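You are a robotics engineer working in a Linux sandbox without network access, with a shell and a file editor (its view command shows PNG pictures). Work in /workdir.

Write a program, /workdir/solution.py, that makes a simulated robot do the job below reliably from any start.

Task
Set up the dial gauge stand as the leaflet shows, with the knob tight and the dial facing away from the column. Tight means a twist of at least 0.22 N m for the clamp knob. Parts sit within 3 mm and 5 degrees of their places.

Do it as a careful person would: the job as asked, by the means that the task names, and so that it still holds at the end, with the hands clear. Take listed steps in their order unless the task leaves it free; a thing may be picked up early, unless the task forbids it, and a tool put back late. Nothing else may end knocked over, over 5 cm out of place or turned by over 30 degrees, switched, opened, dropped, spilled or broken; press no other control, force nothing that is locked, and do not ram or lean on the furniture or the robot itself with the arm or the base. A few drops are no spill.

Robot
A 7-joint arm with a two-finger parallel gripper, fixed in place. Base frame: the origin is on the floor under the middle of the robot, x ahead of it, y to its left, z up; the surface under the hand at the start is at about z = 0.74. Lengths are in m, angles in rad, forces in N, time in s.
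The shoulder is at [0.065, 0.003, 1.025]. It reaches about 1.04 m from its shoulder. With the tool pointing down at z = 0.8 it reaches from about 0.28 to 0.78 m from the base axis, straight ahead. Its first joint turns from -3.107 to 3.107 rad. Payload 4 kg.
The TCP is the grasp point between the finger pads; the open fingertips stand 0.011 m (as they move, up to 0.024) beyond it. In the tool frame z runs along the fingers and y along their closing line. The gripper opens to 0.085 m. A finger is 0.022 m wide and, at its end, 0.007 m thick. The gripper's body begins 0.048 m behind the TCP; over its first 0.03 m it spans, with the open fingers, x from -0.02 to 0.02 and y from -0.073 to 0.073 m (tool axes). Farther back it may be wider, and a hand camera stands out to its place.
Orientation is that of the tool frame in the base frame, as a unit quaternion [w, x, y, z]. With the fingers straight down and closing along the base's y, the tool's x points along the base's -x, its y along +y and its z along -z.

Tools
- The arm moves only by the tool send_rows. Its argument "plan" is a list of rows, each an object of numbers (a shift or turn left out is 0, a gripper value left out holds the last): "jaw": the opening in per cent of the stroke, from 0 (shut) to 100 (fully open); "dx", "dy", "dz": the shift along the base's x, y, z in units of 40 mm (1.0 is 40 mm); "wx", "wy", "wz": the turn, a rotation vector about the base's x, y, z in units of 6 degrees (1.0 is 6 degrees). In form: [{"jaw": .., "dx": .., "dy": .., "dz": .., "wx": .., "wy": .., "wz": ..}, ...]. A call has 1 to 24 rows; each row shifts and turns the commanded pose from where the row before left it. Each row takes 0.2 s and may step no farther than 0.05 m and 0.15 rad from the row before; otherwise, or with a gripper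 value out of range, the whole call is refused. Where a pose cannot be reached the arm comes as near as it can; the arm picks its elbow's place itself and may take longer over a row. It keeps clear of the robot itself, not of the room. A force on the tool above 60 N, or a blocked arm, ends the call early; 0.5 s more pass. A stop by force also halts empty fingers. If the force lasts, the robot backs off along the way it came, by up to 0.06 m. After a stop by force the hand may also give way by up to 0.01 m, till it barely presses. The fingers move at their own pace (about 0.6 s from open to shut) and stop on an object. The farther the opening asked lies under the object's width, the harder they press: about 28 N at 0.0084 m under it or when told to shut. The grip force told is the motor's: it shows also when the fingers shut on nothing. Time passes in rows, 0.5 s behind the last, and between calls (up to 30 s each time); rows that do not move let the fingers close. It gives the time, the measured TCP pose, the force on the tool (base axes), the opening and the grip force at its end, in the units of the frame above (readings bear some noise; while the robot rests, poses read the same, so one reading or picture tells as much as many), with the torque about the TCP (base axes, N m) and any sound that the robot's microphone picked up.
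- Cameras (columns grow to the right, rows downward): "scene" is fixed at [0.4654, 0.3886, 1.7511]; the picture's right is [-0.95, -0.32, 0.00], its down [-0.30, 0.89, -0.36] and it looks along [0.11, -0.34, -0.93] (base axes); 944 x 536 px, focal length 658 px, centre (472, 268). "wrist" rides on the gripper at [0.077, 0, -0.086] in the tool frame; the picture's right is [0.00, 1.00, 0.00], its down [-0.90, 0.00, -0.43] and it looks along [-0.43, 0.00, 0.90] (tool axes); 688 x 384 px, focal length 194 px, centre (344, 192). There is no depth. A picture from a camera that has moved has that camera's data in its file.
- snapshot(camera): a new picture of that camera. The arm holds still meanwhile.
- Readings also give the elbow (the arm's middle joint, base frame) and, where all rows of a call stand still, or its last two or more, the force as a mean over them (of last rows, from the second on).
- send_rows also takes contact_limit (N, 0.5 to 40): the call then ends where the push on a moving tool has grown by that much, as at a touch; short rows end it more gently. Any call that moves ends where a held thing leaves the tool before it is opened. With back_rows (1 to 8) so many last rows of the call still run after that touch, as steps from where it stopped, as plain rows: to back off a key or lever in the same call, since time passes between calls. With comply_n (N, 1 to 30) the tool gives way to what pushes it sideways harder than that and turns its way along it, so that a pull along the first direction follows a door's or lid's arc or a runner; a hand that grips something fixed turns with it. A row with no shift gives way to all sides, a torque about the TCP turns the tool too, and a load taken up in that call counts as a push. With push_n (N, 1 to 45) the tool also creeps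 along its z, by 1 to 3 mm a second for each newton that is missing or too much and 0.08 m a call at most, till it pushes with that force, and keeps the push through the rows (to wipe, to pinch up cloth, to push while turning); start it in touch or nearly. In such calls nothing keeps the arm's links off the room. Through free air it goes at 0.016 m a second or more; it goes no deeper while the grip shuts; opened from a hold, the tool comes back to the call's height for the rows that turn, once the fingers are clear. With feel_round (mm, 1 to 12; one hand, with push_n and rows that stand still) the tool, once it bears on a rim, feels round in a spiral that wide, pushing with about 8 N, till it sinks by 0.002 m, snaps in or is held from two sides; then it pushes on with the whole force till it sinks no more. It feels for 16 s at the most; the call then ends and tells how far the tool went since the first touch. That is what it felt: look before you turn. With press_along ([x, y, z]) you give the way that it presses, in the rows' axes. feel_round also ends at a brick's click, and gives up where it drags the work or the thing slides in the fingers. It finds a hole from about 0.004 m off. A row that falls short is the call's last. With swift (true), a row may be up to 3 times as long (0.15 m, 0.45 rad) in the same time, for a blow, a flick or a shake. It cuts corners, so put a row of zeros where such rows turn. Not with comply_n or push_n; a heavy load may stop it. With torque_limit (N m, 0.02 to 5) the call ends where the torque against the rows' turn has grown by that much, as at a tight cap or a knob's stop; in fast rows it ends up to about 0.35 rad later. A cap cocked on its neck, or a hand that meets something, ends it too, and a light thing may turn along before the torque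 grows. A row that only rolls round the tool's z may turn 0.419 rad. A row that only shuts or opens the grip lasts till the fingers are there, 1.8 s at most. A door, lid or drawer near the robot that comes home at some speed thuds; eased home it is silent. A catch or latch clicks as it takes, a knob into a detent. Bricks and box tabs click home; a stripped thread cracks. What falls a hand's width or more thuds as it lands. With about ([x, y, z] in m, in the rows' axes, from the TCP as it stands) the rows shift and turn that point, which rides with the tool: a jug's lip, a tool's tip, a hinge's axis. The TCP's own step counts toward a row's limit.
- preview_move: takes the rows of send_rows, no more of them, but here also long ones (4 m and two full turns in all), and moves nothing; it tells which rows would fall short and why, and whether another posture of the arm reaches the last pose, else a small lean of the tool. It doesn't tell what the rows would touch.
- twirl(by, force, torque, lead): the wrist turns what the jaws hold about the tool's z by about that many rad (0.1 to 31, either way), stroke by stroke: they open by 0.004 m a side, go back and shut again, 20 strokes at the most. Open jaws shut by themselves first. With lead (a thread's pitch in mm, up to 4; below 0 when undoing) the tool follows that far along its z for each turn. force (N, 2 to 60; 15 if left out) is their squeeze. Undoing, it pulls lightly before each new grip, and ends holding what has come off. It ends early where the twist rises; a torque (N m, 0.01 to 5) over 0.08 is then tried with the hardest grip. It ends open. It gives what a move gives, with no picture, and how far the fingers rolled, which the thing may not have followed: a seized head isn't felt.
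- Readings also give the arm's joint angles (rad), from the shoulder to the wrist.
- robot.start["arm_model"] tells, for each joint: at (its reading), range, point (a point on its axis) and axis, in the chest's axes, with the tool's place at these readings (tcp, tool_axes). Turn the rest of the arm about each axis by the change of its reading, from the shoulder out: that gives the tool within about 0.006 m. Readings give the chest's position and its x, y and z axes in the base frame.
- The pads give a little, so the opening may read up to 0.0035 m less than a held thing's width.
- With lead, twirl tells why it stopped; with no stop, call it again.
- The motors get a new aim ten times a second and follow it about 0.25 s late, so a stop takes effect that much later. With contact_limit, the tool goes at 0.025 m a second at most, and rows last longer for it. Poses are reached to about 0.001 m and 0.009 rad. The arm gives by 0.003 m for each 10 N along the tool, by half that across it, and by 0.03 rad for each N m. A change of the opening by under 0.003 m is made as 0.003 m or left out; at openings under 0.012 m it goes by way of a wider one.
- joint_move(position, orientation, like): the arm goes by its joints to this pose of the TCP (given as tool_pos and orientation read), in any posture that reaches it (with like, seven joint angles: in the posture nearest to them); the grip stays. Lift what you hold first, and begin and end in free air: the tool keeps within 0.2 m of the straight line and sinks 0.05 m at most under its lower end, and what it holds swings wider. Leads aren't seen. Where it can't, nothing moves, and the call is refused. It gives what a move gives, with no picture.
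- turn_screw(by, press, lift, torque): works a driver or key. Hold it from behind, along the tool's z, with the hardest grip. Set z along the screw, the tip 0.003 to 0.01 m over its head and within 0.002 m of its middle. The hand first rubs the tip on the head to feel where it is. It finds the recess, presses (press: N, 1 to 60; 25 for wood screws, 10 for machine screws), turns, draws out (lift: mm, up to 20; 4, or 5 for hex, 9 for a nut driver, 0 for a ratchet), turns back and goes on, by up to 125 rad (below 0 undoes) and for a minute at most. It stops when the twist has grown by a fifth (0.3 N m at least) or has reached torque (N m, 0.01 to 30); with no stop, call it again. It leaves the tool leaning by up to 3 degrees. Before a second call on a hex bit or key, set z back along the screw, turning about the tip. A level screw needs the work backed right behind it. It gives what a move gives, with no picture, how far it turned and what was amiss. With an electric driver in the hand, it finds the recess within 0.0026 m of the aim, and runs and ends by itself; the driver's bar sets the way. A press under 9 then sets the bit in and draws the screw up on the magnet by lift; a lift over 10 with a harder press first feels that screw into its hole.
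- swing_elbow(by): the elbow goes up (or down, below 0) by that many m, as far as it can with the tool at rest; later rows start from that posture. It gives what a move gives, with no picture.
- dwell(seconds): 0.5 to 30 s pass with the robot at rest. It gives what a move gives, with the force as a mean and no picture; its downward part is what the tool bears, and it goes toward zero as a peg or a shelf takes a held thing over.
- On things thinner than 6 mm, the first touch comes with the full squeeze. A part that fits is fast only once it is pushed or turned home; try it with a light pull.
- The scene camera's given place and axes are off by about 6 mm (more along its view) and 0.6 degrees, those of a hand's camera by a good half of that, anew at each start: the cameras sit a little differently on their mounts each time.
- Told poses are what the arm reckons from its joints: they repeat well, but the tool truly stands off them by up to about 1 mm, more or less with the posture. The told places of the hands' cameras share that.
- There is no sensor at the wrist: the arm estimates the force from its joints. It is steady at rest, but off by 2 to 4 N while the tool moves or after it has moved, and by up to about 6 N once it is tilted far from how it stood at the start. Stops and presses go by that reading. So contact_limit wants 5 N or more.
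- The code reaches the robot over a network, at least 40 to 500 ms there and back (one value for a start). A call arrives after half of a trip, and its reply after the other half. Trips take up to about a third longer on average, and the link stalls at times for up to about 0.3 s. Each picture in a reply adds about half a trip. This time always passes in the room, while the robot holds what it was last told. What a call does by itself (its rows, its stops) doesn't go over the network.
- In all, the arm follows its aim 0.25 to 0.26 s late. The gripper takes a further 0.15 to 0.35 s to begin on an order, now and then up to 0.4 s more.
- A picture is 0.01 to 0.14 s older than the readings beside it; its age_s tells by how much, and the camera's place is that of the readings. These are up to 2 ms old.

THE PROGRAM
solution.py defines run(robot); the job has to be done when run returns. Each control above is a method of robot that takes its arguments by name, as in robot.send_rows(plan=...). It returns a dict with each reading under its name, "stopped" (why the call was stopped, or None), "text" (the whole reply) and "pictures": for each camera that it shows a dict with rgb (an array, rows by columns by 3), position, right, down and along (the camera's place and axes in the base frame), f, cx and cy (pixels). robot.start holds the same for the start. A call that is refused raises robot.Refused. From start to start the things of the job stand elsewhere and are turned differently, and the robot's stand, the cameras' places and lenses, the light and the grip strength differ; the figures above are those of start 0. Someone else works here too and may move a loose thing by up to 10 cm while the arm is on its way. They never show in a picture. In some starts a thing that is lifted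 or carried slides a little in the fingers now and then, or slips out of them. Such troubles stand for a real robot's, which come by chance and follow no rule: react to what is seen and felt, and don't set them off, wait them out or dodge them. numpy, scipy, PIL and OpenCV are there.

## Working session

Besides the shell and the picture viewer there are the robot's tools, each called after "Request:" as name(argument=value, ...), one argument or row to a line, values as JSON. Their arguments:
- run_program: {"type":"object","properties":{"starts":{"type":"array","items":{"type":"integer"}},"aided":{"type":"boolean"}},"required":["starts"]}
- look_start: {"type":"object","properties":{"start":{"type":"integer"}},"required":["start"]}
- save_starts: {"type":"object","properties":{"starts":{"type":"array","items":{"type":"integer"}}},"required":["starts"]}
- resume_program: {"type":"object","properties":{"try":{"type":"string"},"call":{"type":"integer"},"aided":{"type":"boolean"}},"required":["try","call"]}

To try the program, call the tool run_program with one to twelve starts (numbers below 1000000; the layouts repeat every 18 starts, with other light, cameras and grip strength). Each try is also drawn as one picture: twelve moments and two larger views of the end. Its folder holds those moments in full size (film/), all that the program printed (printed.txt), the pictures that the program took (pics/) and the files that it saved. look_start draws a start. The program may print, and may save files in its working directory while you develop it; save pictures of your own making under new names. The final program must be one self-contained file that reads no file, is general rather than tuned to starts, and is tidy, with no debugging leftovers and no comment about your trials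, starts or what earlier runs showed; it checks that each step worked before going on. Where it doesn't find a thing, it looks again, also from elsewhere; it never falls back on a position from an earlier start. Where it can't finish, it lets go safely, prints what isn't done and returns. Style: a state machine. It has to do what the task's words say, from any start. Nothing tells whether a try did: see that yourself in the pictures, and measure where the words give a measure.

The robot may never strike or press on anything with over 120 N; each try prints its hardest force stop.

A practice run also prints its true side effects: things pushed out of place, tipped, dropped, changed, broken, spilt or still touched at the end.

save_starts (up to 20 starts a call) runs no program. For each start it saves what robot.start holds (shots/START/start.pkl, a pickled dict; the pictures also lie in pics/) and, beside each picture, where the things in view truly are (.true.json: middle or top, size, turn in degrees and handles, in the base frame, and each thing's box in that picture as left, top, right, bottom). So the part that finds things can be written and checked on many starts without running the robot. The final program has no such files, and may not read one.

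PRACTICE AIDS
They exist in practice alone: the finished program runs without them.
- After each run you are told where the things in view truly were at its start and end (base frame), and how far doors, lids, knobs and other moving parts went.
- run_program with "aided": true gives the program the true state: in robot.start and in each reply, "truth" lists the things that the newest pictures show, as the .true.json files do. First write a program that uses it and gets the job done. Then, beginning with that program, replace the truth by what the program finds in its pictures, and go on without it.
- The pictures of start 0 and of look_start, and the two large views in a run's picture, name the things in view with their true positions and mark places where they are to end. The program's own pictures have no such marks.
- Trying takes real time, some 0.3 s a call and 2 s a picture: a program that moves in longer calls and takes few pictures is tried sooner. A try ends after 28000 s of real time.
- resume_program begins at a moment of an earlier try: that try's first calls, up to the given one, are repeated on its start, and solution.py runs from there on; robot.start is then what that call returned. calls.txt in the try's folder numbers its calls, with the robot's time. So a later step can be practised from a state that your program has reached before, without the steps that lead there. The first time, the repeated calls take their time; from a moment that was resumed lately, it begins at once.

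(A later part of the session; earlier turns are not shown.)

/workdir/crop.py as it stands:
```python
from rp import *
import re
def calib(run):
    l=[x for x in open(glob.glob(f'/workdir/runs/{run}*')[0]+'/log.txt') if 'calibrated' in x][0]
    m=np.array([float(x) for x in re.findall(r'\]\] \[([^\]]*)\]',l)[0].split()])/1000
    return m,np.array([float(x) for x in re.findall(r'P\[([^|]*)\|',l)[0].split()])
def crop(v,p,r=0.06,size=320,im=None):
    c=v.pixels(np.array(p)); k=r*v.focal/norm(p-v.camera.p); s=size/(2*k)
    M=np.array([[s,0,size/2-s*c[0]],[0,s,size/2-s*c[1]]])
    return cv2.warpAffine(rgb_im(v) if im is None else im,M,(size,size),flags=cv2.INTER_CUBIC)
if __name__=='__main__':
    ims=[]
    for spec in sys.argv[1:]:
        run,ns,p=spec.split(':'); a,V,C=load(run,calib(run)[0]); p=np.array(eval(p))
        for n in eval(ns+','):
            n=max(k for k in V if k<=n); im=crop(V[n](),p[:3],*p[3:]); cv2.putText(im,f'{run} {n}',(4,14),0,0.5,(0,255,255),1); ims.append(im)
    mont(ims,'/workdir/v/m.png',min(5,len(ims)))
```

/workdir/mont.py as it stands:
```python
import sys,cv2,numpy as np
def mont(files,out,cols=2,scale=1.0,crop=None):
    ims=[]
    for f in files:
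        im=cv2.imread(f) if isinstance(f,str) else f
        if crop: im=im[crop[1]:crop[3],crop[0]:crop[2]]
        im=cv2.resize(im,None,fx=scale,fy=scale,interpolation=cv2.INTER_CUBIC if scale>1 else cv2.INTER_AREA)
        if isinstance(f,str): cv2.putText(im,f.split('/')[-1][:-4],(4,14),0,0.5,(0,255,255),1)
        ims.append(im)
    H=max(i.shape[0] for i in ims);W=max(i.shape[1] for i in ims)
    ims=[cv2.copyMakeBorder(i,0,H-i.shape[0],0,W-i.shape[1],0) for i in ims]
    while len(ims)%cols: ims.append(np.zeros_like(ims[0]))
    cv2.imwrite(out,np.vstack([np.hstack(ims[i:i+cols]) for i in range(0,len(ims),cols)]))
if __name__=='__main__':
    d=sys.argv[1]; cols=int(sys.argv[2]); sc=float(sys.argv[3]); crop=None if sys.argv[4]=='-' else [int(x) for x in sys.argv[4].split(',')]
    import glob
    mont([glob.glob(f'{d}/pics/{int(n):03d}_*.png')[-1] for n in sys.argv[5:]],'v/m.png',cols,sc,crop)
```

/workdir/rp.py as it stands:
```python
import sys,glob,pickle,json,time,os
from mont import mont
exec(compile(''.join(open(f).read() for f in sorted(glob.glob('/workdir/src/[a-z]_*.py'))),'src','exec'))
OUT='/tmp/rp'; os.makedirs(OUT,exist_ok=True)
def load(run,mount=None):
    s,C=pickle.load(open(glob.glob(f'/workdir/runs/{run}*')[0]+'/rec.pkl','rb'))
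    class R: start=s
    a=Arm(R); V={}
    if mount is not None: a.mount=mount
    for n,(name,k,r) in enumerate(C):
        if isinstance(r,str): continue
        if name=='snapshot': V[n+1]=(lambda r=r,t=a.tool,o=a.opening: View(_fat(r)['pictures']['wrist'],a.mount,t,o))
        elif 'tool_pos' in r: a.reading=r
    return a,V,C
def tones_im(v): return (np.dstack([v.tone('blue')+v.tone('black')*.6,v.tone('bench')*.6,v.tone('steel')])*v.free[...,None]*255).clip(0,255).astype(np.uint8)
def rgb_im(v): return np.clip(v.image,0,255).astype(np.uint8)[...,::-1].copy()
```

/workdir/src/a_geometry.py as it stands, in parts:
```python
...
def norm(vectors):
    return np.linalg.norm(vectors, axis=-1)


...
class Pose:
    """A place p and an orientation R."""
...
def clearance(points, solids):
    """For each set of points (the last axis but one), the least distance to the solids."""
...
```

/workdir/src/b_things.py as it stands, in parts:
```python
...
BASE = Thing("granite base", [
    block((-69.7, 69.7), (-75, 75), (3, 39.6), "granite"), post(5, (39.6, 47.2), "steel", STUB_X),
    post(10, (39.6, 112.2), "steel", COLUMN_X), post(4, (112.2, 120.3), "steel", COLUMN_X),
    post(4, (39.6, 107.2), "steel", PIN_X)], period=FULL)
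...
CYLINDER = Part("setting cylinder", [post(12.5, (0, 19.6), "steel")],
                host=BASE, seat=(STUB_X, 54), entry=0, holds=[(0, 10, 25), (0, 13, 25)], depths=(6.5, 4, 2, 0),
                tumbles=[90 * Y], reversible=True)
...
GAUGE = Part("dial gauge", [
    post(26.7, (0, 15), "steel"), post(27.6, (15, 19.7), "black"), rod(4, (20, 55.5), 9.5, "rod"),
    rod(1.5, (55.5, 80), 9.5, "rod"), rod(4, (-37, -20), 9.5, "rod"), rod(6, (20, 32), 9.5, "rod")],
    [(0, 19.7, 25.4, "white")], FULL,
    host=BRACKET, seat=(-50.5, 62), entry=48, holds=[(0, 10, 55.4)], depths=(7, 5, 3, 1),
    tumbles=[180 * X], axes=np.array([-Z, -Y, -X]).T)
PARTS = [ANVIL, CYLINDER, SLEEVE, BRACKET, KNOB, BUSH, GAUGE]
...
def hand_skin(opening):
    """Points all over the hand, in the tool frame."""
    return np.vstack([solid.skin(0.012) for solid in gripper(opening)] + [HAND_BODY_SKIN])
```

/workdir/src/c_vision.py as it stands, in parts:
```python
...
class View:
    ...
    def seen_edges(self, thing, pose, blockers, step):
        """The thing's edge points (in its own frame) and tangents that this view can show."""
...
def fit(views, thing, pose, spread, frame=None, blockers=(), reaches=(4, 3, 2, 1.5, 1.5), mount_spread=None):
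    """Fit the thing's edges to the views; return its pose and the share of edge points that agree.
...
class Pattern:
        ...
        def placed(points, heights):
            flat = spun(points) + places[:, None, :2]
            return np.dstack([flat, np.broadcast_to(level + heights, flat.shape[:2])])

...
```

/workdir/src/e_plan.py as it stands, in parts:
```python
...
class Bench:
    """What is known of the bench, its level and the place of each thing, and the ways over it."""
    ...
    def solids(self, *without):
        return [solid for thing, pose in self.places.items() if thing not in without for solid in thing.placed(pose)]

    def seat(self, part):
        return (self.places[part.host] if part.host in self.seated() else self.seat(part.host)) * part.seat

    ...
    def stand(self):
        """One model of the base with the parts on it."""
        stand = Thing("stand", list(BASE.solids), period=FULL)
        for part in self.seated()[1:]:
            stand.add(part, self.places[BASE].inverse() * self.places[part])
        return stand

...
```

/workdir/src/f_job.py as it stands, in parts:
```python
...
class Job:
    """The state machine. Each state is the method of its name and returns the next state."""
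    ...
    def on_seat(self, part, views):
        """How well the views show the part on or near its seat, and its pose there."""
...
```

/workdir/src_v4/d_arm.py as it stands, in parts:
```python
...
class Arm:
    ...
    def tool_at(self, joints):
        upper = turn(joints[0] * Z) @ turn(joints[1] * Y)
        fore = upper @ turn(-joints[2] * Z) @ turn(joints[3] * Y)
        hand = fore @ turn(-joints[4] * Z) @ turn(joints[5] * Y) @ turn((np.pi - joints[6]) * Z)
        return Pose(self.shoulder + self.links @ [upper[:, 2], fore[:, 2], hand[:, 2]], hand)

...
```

```bash
cd /workdir; cat > t_j2.py <<'E'
from rp import *
from crop import calib
m,b=calib('023_start54')
a,V,C=load('023_start54',m)
B=Bench(a); B.places[BASE]=Pose(b)
for p in PARTS: B.places[p]=B.seat(p)
j0=np.array(C[170][2]['joint angles']); j1=np.array(C[171][1]['like'])
skin=hand_skin(0.085)
for s in np.linspace(0,1,21):
    t=a.tool_at(j0+s*(j1-j0)); P=t(skin)[None]
    print('%.2f'%s,t.p.round(3),'gauge %.3f'%clearance(P,GAUGE.placed(B.places[GAUGE]))[0],'rest %.3f'%clearance(P,B.solids(GAUGE))[0])
E
python t_j2.py; cat t_cyl.py | head -40
```

```text
0.00 [0.61 0.07 0.93] gauge 0.031 rest 0.048
0.05 [0.63 0.06 0.91] gauge 0.012 rest 0.040
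0.10 [0.65 0.05 0.9 ] gauge -0.005 rest 0.046
0.15 [0.67 0.03 0.89] gauge -0.000 rest 0.034
0.20 [0.68 0.02 0.88] gauge 0.004 rest 0.021
0.25 [0.7  0.01 0.87] gauge 0.017 rest 0.020
0.30 [0.71 0.   0.87] gauge 0.018 rest 0.031
0.35 [ 0.72 -0.01  0.86] gauge 0.007 rest 0.029
0.40 [ 0.73 -0.01  0.86] gauge -0.001 rest 0.026
0.45 [ 0.73 -0.01  0.87] gauge -0.006 rest 0.026
0.50 [ 0.74 -0.01  0.87] gauge -0.005 rest 0.029
0.55 [ 0.74 -0.01  0.88] gauge -0.004 rest 0.038
0.60 [ 0.74 -0.01  0.88] gauge -0.004 rest 0.051
0.65 [ 0.73 -0.    0.89] gauge 0.003 rest 0.065
0.70 [0.73 0.01 0.9 ] gauge 0.018 rest 0.066
0.75 [0.72 0.02 0.91] gauge 0.038 rest 0.062
0.80 [0.71 0.03 0.93] gauge 0.033 rest 0.059
0.85 [0.7  0.04 0.94] gauge 0.023 rest 0.065
0.90 [0.69 0.06 0.96] gauge 0.023 rest 0.086
0.95 [0.67 0.07 0.97] gauge 0.036 rest 1.000
1.00 [0.66 0.09 0.99] gauge 1.000 rest 1.000
from t_rec import *
for s in (0,5,16):
    class R: start=pickle.load(open(f'shots/{s}/start.pkl','rb'))
    b=Bench(Arm(R)); b.places.update(truth_places(s)); part=CYLINDER
    p0=b.places[part]
    for q in PARTS[:5]: b.places[q]=b.seat(q)
    for pose in (p0,b.seat(part).shifted([.004,.005,0]),b.seat(part).shifted([-.008,0,0]),Pose([.55,.03,.74])*part.restings[1]):
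        b.places[part]=pose; t=time.time(); p=b.plan_fitting(part,pose)
        if not p: print(s,'none',chain(b,part,pose)); continue
        tool=p.goal*p.grip; skin=np.vstack([hand_skin(.025),p.grip.inverse()(part.skin)])
        roofed = b.room([pose.shifted(0.025 * Z)], part.skin, part) < 0
        b.arm.aim=(p.pose*p.grip).shifted(b.way_off(part,pose,.025)); b.arm.reading=dict(b.arm.reading); b.arm.reading['joint angles']=b.arm.joints_for(b.arm.aim)
        r=b.route(tool.shifted(b.way_off(part,p.goal,.016)),skin,part)
        print(s,roofed,'%.2f'%p.cost,np.degrees(tilt(tool,-1)).round(),tool.p.round(3),r and [(x.p-tool.p).round(3) for x in r],'%.1fs'%(time.time()-t))
```

```bash
cd /workdir; cat > t_fin.py <<'E'
from rp import *
from crop import calib,crop
ims=[]
for d in sorted(glob.glob('runs/023_*')):
    run=d.split('/')[1]; m,b=calib(run); a,V,C=load(run,m)
    job=Job.__new__(Job); job.arm=a; job.bench=B=Bench(a); job.places=B.places; job.offset=None; job.part=CYLINDER
    B.places[BASE]=Pose(b)
    for p in PARTS: B.places[p]=B.seat(p)
    for n in sorted(V)[-2:]:
        v=V[n](); st,sh=fit([v],B.stand(),B.places[BASE],[0.002,0.002,0,0,0,0.02])
        share,pose=job.on_seat(CYLINDER,[v]); 
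        npts=len(v.seen_edges(CYLINDER,pose,B.solids(CYLINDER),0.001)[0])
        print(run,n,'%.2f'%share,npts,((pose.p-B.seat(CYLINDER).p)*1000).round(1),'stand %.2f'%sh,((st.p-b)*1000).round(1))
        im=crop(v,pose.p+0.03*Z,0.07,260); cv2.putText(im,f'{run} {n} {share:.2f}',(4,14),0,0.5,(0,255,255),1); ims.append(im)
mont(ims,'/workdir/v/m.png',6)
E
python t_fin.py
```

```text
023_start54 220 0.70 100 [2.5 5.5 0. ] stand 0.64 [1.  0.1 0. ]
023_start54 223 0.51 105 [-4.  -3.1  0. ] stand 0.75 [ 0.2 -0.   0. ]
023_start55 190 0.63 85 [ 2.9 -0.6  0. ] stand 0.63 [1.2 0.2 0. ]
023_start55 193 0.43 102 [1.3 1.7 0. ] stand 0.76 [-0. -0.  0.]
023_start56 170 0.66 154 [3.6 0.4 0. ] stand 0.66 [1.7 0.2 0. ]
023_start56 173 0.74 86 [ 2.8 -0.5  0. ] stand 0.72 [ 0.8 -0.6  0. ]
023_start57 210 0.91 72 [2.8 0.6 0. ] stand 0.68 [ 2.3 -0.   0. ]
023_start57 213 0.95 81 [2.5 0.3 0. ] stand 0.78 [0.9 0.2 0. ]
023_start58 213 0.50 40 [ 0.9 -1.6  0. ] stand 0.68 [-0.  -0.8  0. ]
023_start58 216 0.68 81 [ 1.6 -1.9  0. ] stand 0.72 [-0.3 -0.9  0. ]
023_start59 171 0.86 80 [ 3.  -1.1  0. ] stand 0.73 [ 0.9 -1.   0. ]
023_start59 174 0.80 75 [ 2.2 -1.3  0. ] stand 0.81 [-0.1 -0.6  0. ]
023_start60 226 0.70 95 [2.7 0.7 0. ] stand 0.68 [ 1.7 -0.7  0. ]
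023_start60 229 0.75 91 [1.  1.7 0. ] stand 0.74 [ 0.7 -0.1  0. ]
023_start61 225 0.62 71 [3.5 2.2 0. ] stand 0.57 [0.5 1.  0. ]
023_start61 228 0.76 71 [ 3.6 -0.1  0. ] stand 0.69 [ 0.3 -0.2  0. ]
023_start62 169 0.81 74 [1.5 0.5 0. ] stand 0.74 [0.8 0.2 0. ]
023_start62 172 0.77 91 [1.6 0.3 0. ] stand 0.81 [ 0.7 -0.4  0. ]
023_start63 170 0.58 40 [ 0.6 -3.5  0. ] stand 0.70 [0.4 0.2 0. ]
023_start63 173 0.92 86 [3.  0.3 0. ] stand 0.76 [ 0.5 -0.   0. ]
023_start64 222 0.00 0 [0. 0. 0.] stand 0.69 [-0.2  0.4  0. ]
023_start64 224 0.78 103 [2.  1.1 0. ] stand 0.63 [0.4 0.1 0. ]
023_start65 195 0.59 56 [ 1.7 -1.   0. ] stand 0.66 [0.9 0.1 0. ]
023_start65 198 0.65 98 [0.5 0.2 0. ] stand 0.72 [ 0.7 -0.1  0. ]
```

View /workdir/v/m.png

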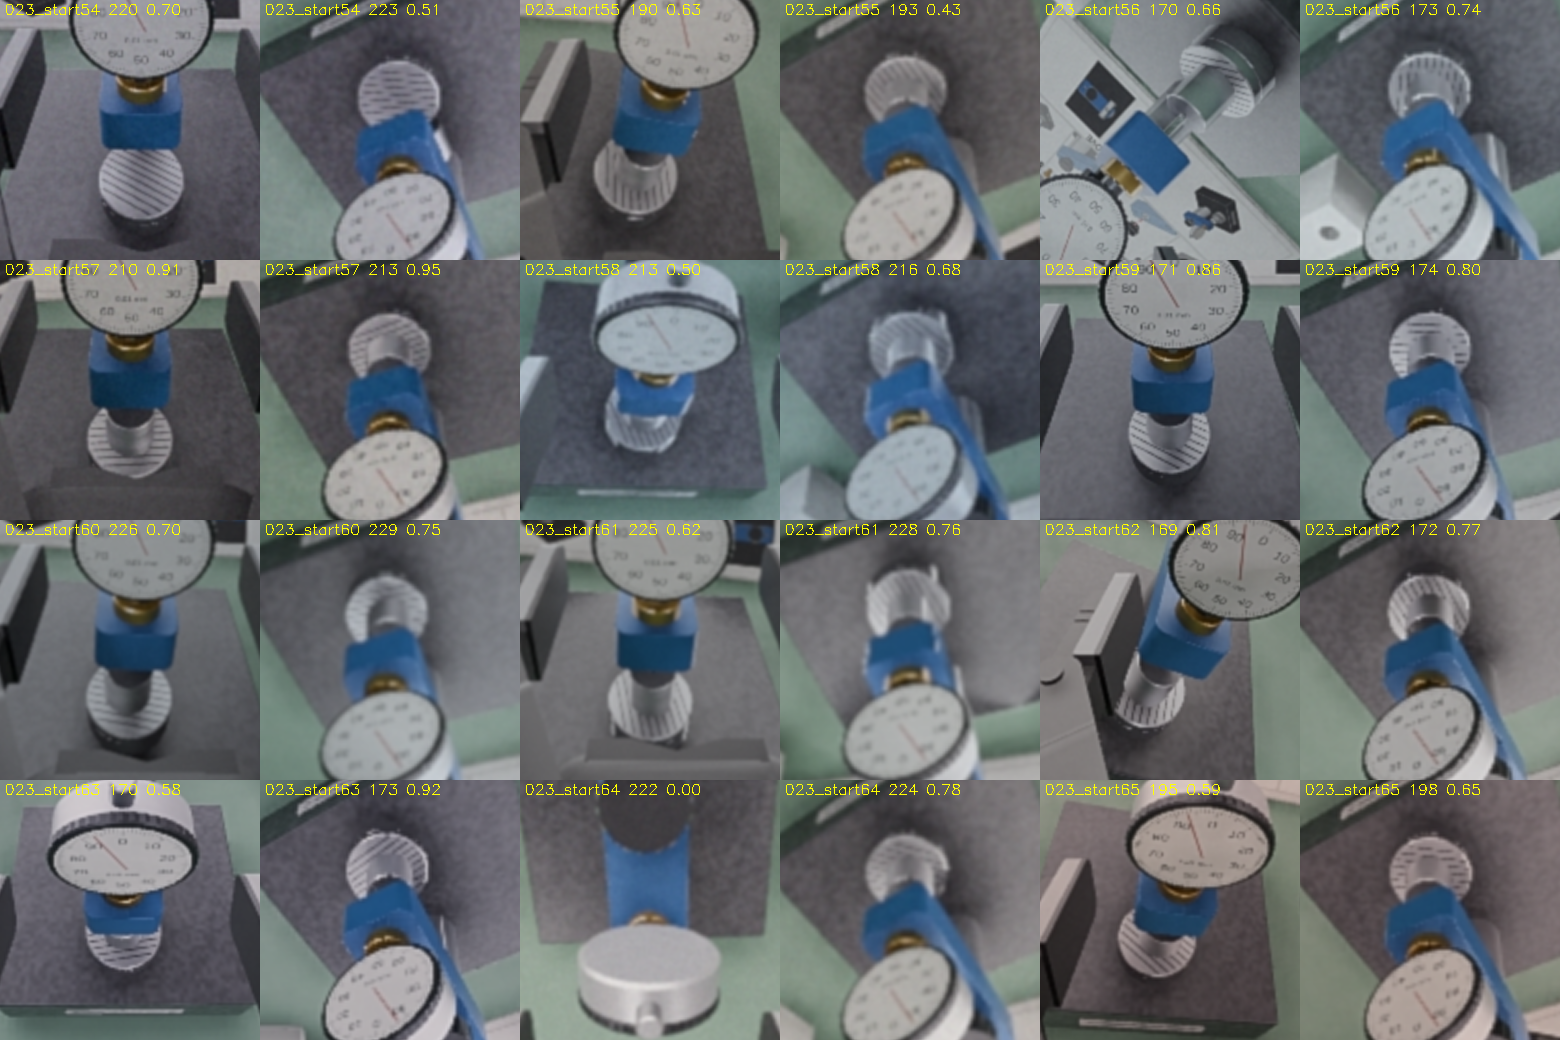

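```bash
cd /workdir; cat > t_cyl2.py <<'E'
from rp import *
for d in sorted(glob.glob('runs/02[012]_*')):
    if not os.path.exists(d+'/rec.pkl'): continue
    s,C=pickle.load(open(d+'/rec.pkl','rb'))
    if 'truth' not in s: continue
    out=[];last=None
    for n,(name,k,r) in enumerate(C):
        if isinstance(r,str) or 'truth' not in r: continue
        T={t['name']:t for t in r['truth']}
        if 'setting cylinder' in T and 'grooved anvil' in T:
            c=np.array(T['setting cylinder']['centre']); a=np.array(T['grooved anvil']['centre'])
            if norm((c-a)[:2])<0.008 and abs(c[2]-0.804)<0.001:
                v=((c-a)[:2]*1000).round(1)
                if last is None or norm(v-last)>0.25: out.append((n+1,v)); last=v
    print(d,*[f'{n}:{v}' for n,v in out])
E
python t_cyl2.py; grep -h "on seat setting" runs/023_*/log.txt | cut -c1-80; cat shots/0/pics/*wrist*.true.json | head -c 1500
```

```text
runs/020_start19 63:[1. 0.]
runs/020_start23 85:[1. 0.] 86:[0. 0.]
runs/020_start28 82:[1. 0.] 119:[ 7. -2.] 241:[1. 0.]
runs/020_start29 62:[1. 1.]
runs/020_start30 61:[1. 0.]
runs/020_start31 76:[0. 1.]
runs/020_start32 119:[1. 0.]
runs/020_start33 61:[1. 0.] 139:[ 1. -1.] 140:[1. 0.] 154:[ 1. -1.]
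runs/020_start35 81:[1. 0.]
runs/021_start36 81:[0. 0.]
runs/021_start37 63:[1. 0.]
runs/021_start38 61:[1. 0.] 62:[0. 0.]
runs/021_start39 81:[2. 1.] 267:[2. 0.]
runs/021_start40 62:[1. 0.]
runs/021_start41 94:[1. 0.] 110:[0. 0.]
runs/021_start42 61:[1. 0.]
runs/021_start43 61:[1. 1.]
runs/021_start44 88:[ 0. -1.] 89:[ 1. -1.] 230:[1. 0.]
runs/021_start45 61:[0. 0.]
runs/021_start46 96:[1. 1.]
runs/021_start47 73:[2. 1.]
runs/022_start38 61:[0. 1.] 98:[0. 0.] 148:[1. 0.]
runs/022_start40 62:[1. 0.] 211:[2. 0.]
runs/022_start41 110:[0. 0.]
runs/022_start42 61:[1. 0.]
runs/022_start43 62:[1. 1.]
runs/022_start46 99:[0. 0.]
runs/022_start48 333:[1. 0.]
runs/022_start49 82:[1. 0.]
runs/022_start50 98:[-1.  0.]
runs/022_start52 59:[1. 0.] 261:[2. 0.] 289:[0. 1.]
runs/022_start53 62:[0. 0.]
64 on seat setting cylinder 0.7333 [0.44 0.16 0.  ] [0. 0. 0.]
66 on seat setting cylinder 0.5683 [0.05 1.   0.  ] [0. 0. 0.]
65 on seat setting cylinder 0.7622 [0.2  0.18 0.  ] [0. 0. 0.]
64 on seat setting cylinder 0.8609 [-0.14 -0.06  0.  ] [0. 0. 0.]
64 on seat setting cylinder 0.7921 [ 0.56 -0.38  0.  ] [0. 0. 0.]
65 on seat setting cylinder 0.8133 [ 1.32 -0.32  0.  ] [0. 0. 0.]
65 on seat setting cylinder 0.3474 [-4.35  4.38  0.  ] [0. 0. 0.]
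84 on seat setting cylinder 0.6806 [0.85 0.88 0.  ] [0. 0. 0.]
64 on seat setting cylinder 0.8611 [ 1.3 -0.2  0. ] [0. 0. 0.]
85 on seat setting cylinder 0.7177 [ 1.27 -0.    0.  ] [0. 0. 0.]
64 on seat setting cylinder 0.6972 [-0.06  1.1   0.  ] [0. 0. 0.]
65 on seat setting cylinder 0.76 [1.06 0.88 0.  ] [0. 0. 0.]
64 on seat setting cylinder 0 [ 4. -4.  0.] [0. 0. 0.]
82 on seat setting cylinder 0.8409 [-0.13  0.96  0.  ] [0. 0. 0.]
65 on seat setting cylinder 0.7703 [-0.29 -0.54  0.  ] [0. 0. 0.]
{"time_s": 0.0, "things": [{"name": "grooved anvil", "centre": [0.456, 0.227, 0.747], "size": [0.044, 0.044, 0.014], "yaw": -89.0, "tilt": 0, "foot_top_z": [0.74, 0.754], "box": [451, 127, 474, 148]}, {"name": "setting cylinder", "centre": [0.659, 0.384, 0.75], "size": [0.025, 0.025, 0.02], "yaw": 163.0, "tilt": 0, "foot_top_z": [0.74, 0.76], "box": [495, 209, 510, 221]}, {"name": "height sleeve", "centre": [0.599, -0.047, 0.766], "size": [0.032, 0.032, 0.052], "yaw": -42.0, "tilt": 0, "foot_top_z": [0.74, 0.792], "box": [334, 188, 348, 209]}, {"name": "gauge bracket", "centre": [0.666, 0.253, 0.751], "size": [0.036, 0.114, 0.022], "yaw": 171.0, "tilt": 0, "foot_top_z": [0.74, 0.762], "box": [429, 208, 477, 228]}, {"name": "flanged bush", "centre": [0.663, -0.118, 0.796], "size": [0.022, 0.022, 0.028], "yaw": -59.0, "tilt": 0, "foot_top_z": [0.782, 0.81], "box": [307, 224, 317, 234]}, {"name": "dial gauge", "centre": [0.793, -0.063, 0.75], "size": [0.056, 0.02, 0.117], "yaw": 180.0, "tilt": 90, "foot_top_z": [0.74, 0.76], "box": [317, 245, 356, 263]}, {"name": "clamp knob", "centre": [0.503, -0.031, 0.751], "size": [0.036, 0.036, 0.022], "yaw": 143.0, "tilt": 0, "foot_top_z": [0.74, 0.762], "box": [340, 151, 355, 168]}, {"name": "gauge rest", "centre": [0.679, -0.144, 0.767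], "size": [0.1, 0.044, 0.054], "yaw": -59.0, "tilt": 0, "foot_top_z": [0.74, 0.794], "box": [282, 206, 326, 245]}, {"name": "granite stand base", "centre": [0.685, 0.09, 0.8], "size": [0.15, 0.14, 0.121], 
```

```bash
cd /workdir; cat > t_cyl3.py <<'E'
from rp import *
import re
R=[]
for d in sorted(glob.glob('runs/02[012]_*'))+sorted(glob.glob('runs/01[5-9]_*')):
    if not os.path.exists(d+'/rec.pkl'): continue
    s,C=pickle.load(open(d+'/rec.pkl','rb'))
    if 'truth' not in s: continue
    L=open(d+'/log.txt').read().splitlines()
    i=[k for k,l in enumerate(L) if 'STATE ALIGN setting' in l]
    if not i: continue
    al=[l for l in L[i[0]:i[0]+8] if ' align ' in l]
    if not al: continue
    n=int(al[0].split()[0]); est=np.array([float(x) for x in re.findall(r'\[([^\]]*)\]',al[0])[0].split()])
    row=[]
    for k in range(n,n+6):
        r=C[k-1][2]
        T={t['name']:t for t in r['truth']} if not isinstance(r,str) else {}
        if 'setting cylinder' in T and 'grooved anvil' in T: row.append((np.array(T['setting cylinder']['centre'])-T['grooved anvil']['centre'])[0]*1000)
        else: row.append(np.nan)
    r=C[n-2][2]; t=Pose(r['tool_pos'],Rotation.from_quat(np.roll(r['orientation'],-1)).as_matrix())
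    tx=[ (C[k-1][2]['tool_pos'][0]-t.p[0])*1000 if 'tool_pos' in C[k-1][2] else np.nan for k in range(n,n+4)]
    print(d[5:],est[:2],np.array(row),np.array(tx).round(1),t.R[:,0].round(2),t.R[:,2].round(2),[C[k-1][0][:4] for k in range(n,n+5)])
    R.append(row)
print(np.nanmean(R,0))
E
python t_cyl3.py
```

```text
020_start19 [ 0.02 -0.04] [0. 0. 1. 1. 1. 1.] [nan 0.1 0.8 0.8] [1. 0. 0.] [ 0.  0. -1.] ['snap', 'send', 'send', 'send', 'send']
020_start23 [-0.09  0.05] [0. 1. 1. 0. 0. 0.] [nan 0.6 0.4 0.2] [ 0.99 -0.    0.13] [ 0.13  0.   -0.99] ['snap', 'send', 'send', 'send', 'send']
020_start28 [-0.06 -0.03] [1. 1. 1. 1. 1. 1.] [nan 0.  0.5 0.4] [0.99 0.   0.13] [ 0.13  0.01 -0.99] ['snap', 'send', 'send', 'send', 'send']
020_start29 [0.06 0.02] [0. 0. 1. 1. 1. 1.] [ nan -0.1  0.5  0.5] [ 1.   -0.   -0.01] [-0.01 -0.01 -1.  ] ['snap', 'send', 'send', 'send', 'send']
020_start30 [ 0.15 -0.04] [0. 1. 1. 1. 1. 1.] [nan 0.1 0.5 0.5] [1. 0. 0.] [ 0.  0. -1.] ['snap', 'send', 'send', 'send', 'send']
020_start31 [0.11 0.05] [0. 0. 0. 0. 0. 0.] [ nan -0.1  0.5  0.5] [1. 0. 0.] [-0.  0. -1.] ['snap', 'send', 'send', 'send', 'send']
020_start32 [-0.07 -0.1 ] [0. 0. 1. 1. 1. 1.] [nan 0.6 0.5 0.6] [ 0.81 -0.45  0.38] [ 0.33 -0.18 -0.93] ['snap', 'send', 'send', 'send', 'send']
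020_start33 [0.09 0.02] [1. 0. 1. 1. 1. 1.] [ nan -0.6 -0.3 -0.4] [1. 0. 0.] [ 0.  0. -1.] ['snap', 'send', 'send', 'send', 'send']
020_start35 [ 0.18 -0.07] [0. 1. 1. 1. 1. 1.] [ nan  0.1  0.  -0.2] [ 1.    0.01 -0.  ] [-0. -0. -1.] ['snap', 'send', 'send', 'send', 'send']
021_start36 [-0.01  0.02] [ 0. -1.  0.  0.  0.  0.] [ nan -0.2  0.5  0.4] [ 1.   -0.01  0.  ] [ 0. -0. -1.] ['snap', 'send', 'send', 'send', 'send']
021_start37 [-0.02  0.04] [0. 0. 1. 1. 1. 1.] [nan 0.1 0.4 0.1] [ 1.   -0.01  0.  ] [-0.   -0.01 -1.  ] ['snap', 'send', 'send', 'send', 'send']
021_start38 [-0.04 -0.1 ] [0. 0. 1. 0. 0. 0.] [ nan -0.4  0.5  0.4] [0.99 0.   0.13] [ 0.13  0.   -0.99] ['snap', 'send', 'send', 'send', 'send']
021_start39 [ 0.   -0.06] [1. 1. 2. 2. 2. 2.] [nan 0.5 0.6 0.6] [ 1. -0. -0.] [-0. -0. -1.] ['snap', 'send', 'send', 'send', 'send']
021_start40 [ 0.07 -0.01] [0. 1. 1. 1. 1. 1.] [nan 0.2 0.1 0.1] [1. 0. 0.] [ 0.   -0.01 -1.  ] ['snap', 'send', 'send', 'send', 'send']
021_start41 [-0.01 -0.06] [1. 0. 1. 1. 1. 1.] [ nan -0.1  0.2  0.2] [ 0.99 -0.    0.13] [ 0.13 -0.   -0.99] ['snap', 'send', 'send', 'send', 'send']
021_start42 [0.15 0.03] [0. 1. 1. 1. 1. 1.] [ nan -0.1  0.5  0.3] [ 0.97 -0.    0.26] [ 0.26  0.   -0.97] ['snap', 'send', 'send', 'send', 'send']
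021_start43 [-0.09 -0.  ] [1. 1. 1. 1. 1. 1.] [nan 0.1 0.3 0.2] [1. 0. 0.] [ 0. -0. -1.] ['snap', 'send', 'send', 'send', 'send']
021_start44 [-0.07  0.04] [0. 0. 0. 1. 1. 1.] [nan 0.3 0.2 0.3] [0.99 0.   0.14] [ 0.14  0.   -0.99] ['snap', 'send', 'send', 'send', 'send']
021_start45 [-0.12  0.04] [-1.  0.  0.  0.  0.  0.] [nan 0.3 1.2 1.1] [ 1.  0. -0.] [-0.  0. -1.] ['snap', 'send', 'send', 'send', 'send']
021_start46 [-0.19  0.16] [1. 1. 1. 1. 1. 1.] [ nan -0.1  0.6  0.6] [ 1. -0. -0.] [-0. -0. -1.] ['snap', 'send', 'send', 'send', 'send']
021_start47 [-0.03 -0.02] [1. 1. 2. 2. 2. 2.] [nan 0.2 1.3 1.2] [ 1.  0. -0.] [-0.  0. -1.] ['snap', 'send', 'send', 'send', 'send']
022_start38 [-0.    0.08] [1. 1. 0. 0. 0. 0.] [ nan -0.1 -0.8 -0.8] [ 0.99 -0.01  0.13] [ 0.13 -0.01 -0.99] ['snap', 'send', 'send', 'send', 'send']
022_start40 [-0.   -0.07] [1. 1. 1. 1. 1. 1.] [ nan -0.4  0.  -0.1] [1.   0.   0.01] [ 0.01  0.   -1.  ] ['snap', 'send', 'send', 'send', 'send']
022_start41 [-0.09 -0.02] [-1.  0.  0.  0.  0.  0.] [nan 0.5 0.7 0.8] [0.99 0.01 0.13] [ 0.13  0.   -0.99] ['snap', 'send', 'send', 'send', 'send']
022_start42 [0.02 0.07] [0. 0. 1. 1. 1. 1.] [nan 0.1 0.8 0.6] [ 0.97 -0.    0.26] [ 0.26 -0.   -0.97] ['snap', 'send', 'send', 'send', 'send']
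022_start43 [-0.04  0.05] [1. 1. 1. 1. 1. 1.] [ nan -0.3 -0.2 -0.3] [ 1.  0. -0.] [-0.  0. -1.] ['snap', 'send', 'send', 'send', 'send']
022_start46 [ 0.61 -0.36] [0. 0. 0. 0. 0. 0.] [ nan -0.2  0.  -0.2] [1. 0. 0.] [ 0.  0. -1.] ['snap', 'send', 'send', 'send', 'send']
022_start48 [-0.06 -0.22] [0. 0. 1. 1. 1. 1.] [nan 0.3 0.6 0.7] [1. 0. 0.] [ 0.  0. -1.] ['snap', 'send', 'send', 'send', 'send']
022_start49 [-0.03 -0.03] [0. 0. 1. 1. 1. 1.] [ nan -0.3  0.5  0.5] [ 1.  0. -0.] [-0.  0. -1.] ['snap', 'send', 'send', 'send', 'send']
022_start50 [-0.11 -0.03] [-1. -1. -1. -1. -1. -1.] [nan 0.  0.5 0.5] [ 0.81 -0.44  0.38] [ 0.33 -0.19 -0.92] ['snap', 'send', 'send', 'send', 'send']
022_start52 [ 0.   -0.01] [1. 0. 1. 1. 1. 1.] [ nan -0.3  0.1  0.1] [1.   0.01 0.01] [ 0.01 -0.   -1.  ] ['snap', 'send', 'send', 'send', 'send']
022_start53 [-0.02 -0.02] [0. 0. 0. 0. 0. 0.] [nan 0.5 0.7 0.8] [1.   0.01 0.  ] [ 0.  0. -1.] ['snap', 'send', 'send', 'send', 'send']
015_start16 [-0.25 -0.03] [0. 0. 1. 1. 1. 1.] [ nan -0.2  0.8  0.7] [1. 0. 0.] [ 0.  0. -1.] ['snap', 'send', 'send', 'send', 'send']
016_start18 [ 0.   -0.02] [0. 0. 0. 0. 0. 0.] [nan 0.4 1.  0.9] [0.99 0.   0.13] [ 0.13  0.   -0.99] ['snap', 'send', 'send', 'send', 'send']
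016_start20 [0.14 0.03] [0. 0. 0. 0. 0. 0.] [ nan  0.1 -0.2 -0.4] [0.99 0.   0.13] [ 0.13  0.   -0.99] ['snap', 'send', 'send', 'send', 'send']
016_start21 [ 0.07 -0.  ] [1. 1. 0. 0. 0. 0.] [ nan  0.4 -0.1 -0.1] [ 1.    0.   -0.01] [-0.01 -0.   -1.  ] ['snap', 'send', 'send', 'send', 'send']
016_start22 [ 0.12 -0.12] [0. 0. 1. 1. 1. 1.] [nan 0.1 0.7 0.8] [ 1. -0. -0.] [-0. -0. -1.] ['snap', 'send', 'send', 'send', 'send']
016_start24 [-0.09 -0.04] [0. 0. 0. 0. 0. 0.] [nan 0.4 0.7 0.7] [ 0.97 -0.01  0.26] [ 0.26  0.   -0.97] ['snap', 'send', 'send', 'send', 'send']
016_start25 [-0.05  0.03] [1. 1. 1. 1. 1. 1.] [ nan  0.3 -0.5 -0.5] [ 1.  0. -0.] [-0. -0. -1.] ['snap', 'send', 'send', 'send', 'send']
016_start26 [-0.03 -0.19] [-1. -1.  0.  0.  0.  0.] [nan 0.4 0.8 0.8] [ 0.97 -0.01  0.26] [ 0.26 -0.   -0.97] ['snap', 'send', 'send', 'send', 'send']
016_start27 [0.02 0.02] [0. 0. 0. 0. 0. 0.] [nan 0.  0.5 0.4] [1. 0. 0.] [ 0.  0. -1.] ['snap', 'send', 'send', 'send', 'send']
017_start26 [-0.03 -0.19] [-1. -1.  0.  0.  0.  0.] [nan 0.4 0.8 0.8] [ 0.97 -0.01  0.26] [ 0.26 -0.   -0.97] ['snap', 'send', 'send', 'send', 'send']
018_start26 [-0.03 -0.19] [-1. -1.  0.  0.  0.  0.] [nan 0.4 0.8 0.8] [ 0.97 -0.01  0.26] [ 0.26 -0.   -0.97] ['snap', 'send', 'send', 'send', 'send']
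019_start26 [-0.03 -0.19] [-1. -1.  0.  0.  0.  0.] [nan 0.4 0.8 0.8] [ 0.97 -0.01  0.26] [ 0.26 -0.   -0.97] ['snap', 'send', 'send', 'send', 'send']
[0.14 0.2  0.61 0.59 0.59 0.59]
```

```bash
cd /workdir; grep -c VERIFY runs/023_*/log.txt; for r in runs/023_*; do echo $r $(grep -c "STATE" $r/log.txt) $(grep "SETBACK\|INSPECT\|SEARCH\|PUSH\|PARK" $r/log.txt | sed 's/STATE //' | cut -c1-50 | tr '\n' ';'); done; grep -A8 VERIFY runs/023_*/log.txt | cut -c1-200
```

```text
runs/023_start54/log.txt:0
runs/023_start55/log.txt:0
runs/023_start56/log.txt:0
runs/023_start57/log.txt:0
runs/023_start58/log.txt:0
runs/023_start59/log.txt:0
runs/023_start60/log.txt:0
runs/023_start61/log.txt:1
runs/023_start62/log.txt:0
runs/023_start63/log.txt:0
runs/023_start64/log.txt:0
runs/023_start65/log.txt:0
runs/023_start54 77 169 INSPECT dial gauge;191 PARK dial gauge;194 INSPECT dial gauge;
runs/023_start55 64 71 INSPECT height sleeve;
runs/023_start56 61
runs/023_start57 73 117 PARK clamp knob;120 INSPECT clamp knob;182 SETBACK it is not in the fingers;184 INSPECT dial gauge;
runs/023_start58 75 118 PARK clamp knob;121 INSPECT clamp knob;182 PARK dial gauge;185 INSPECT dial gauge;
runs/023_start59 61
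runs/023_start60 76 50 INSPECT setting cylinder;178 SETBACK the fingers met something;178 INSPECT dial gauge;197 PARK dial gauge;200 INSPECT dial gauge;
runs/023_start61 82 76 SETBACK the arm was stopped on its way;78 INSPECT height sleeve;117 SETBACK the arm was stopped on its way;119 INSPECT gauge bracket;135 SETBACK the arm was stopped on its way;137 INSPECT gauge bracket;
runs/023_start62 61
runs/023_start63 61
runs/023_start64 82 57 SETBACK the arm was stopped on its way;59 INSPECT setting cylinder;204 INSPECT dial gauge;
runs/023_start65 68 101 PARK gauge bracket;104 INSPECT gauge bracket;
runs/023_start61/log.txt:83 STATE VERIFY height sleeve
runs/023_start61/log.txt-84   . joint_move   [0.6088 0.1551 0.8919] F [0.9 0.9 0.8] w 0.0852 0.1 t 198.3 
runs/023_start61/log.txt-84 STATE CHECK setting cylinder
runs/023_start61/log.txt-85 stand 0.7387 [-0.02 -0.32  0.  ] 0.4671
runs/023_start61/log.txt-85 on seat setting cylinder 0.7177 [ 1.27 -0.    0.  ] [0. 0. 0.]
runs/023_start61/log.txt-85 STATE CHOOSE setting cylinder
runs/023_start61/log.txt-85 STATE APPROACH height sleeve
runs/023_start61/log.txt-85 plan fit 0.2992 P[0.7162 0.2630 0.7877|x [0.96 0.26 0.13] z [ 0.13  0.03 -0.99]] P[0.7109 0.1394 0.8277|x [0.99 0.   0.13] z [ 0.13  0.   -0.99]]
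runs/023_start61/log.txt-86   . send_rows 1x[0 0 0]  [0.6088 0.1552 0.8917] F [0.9 0.9 0.9] w 0.0439 0.1 t 200.2 
```

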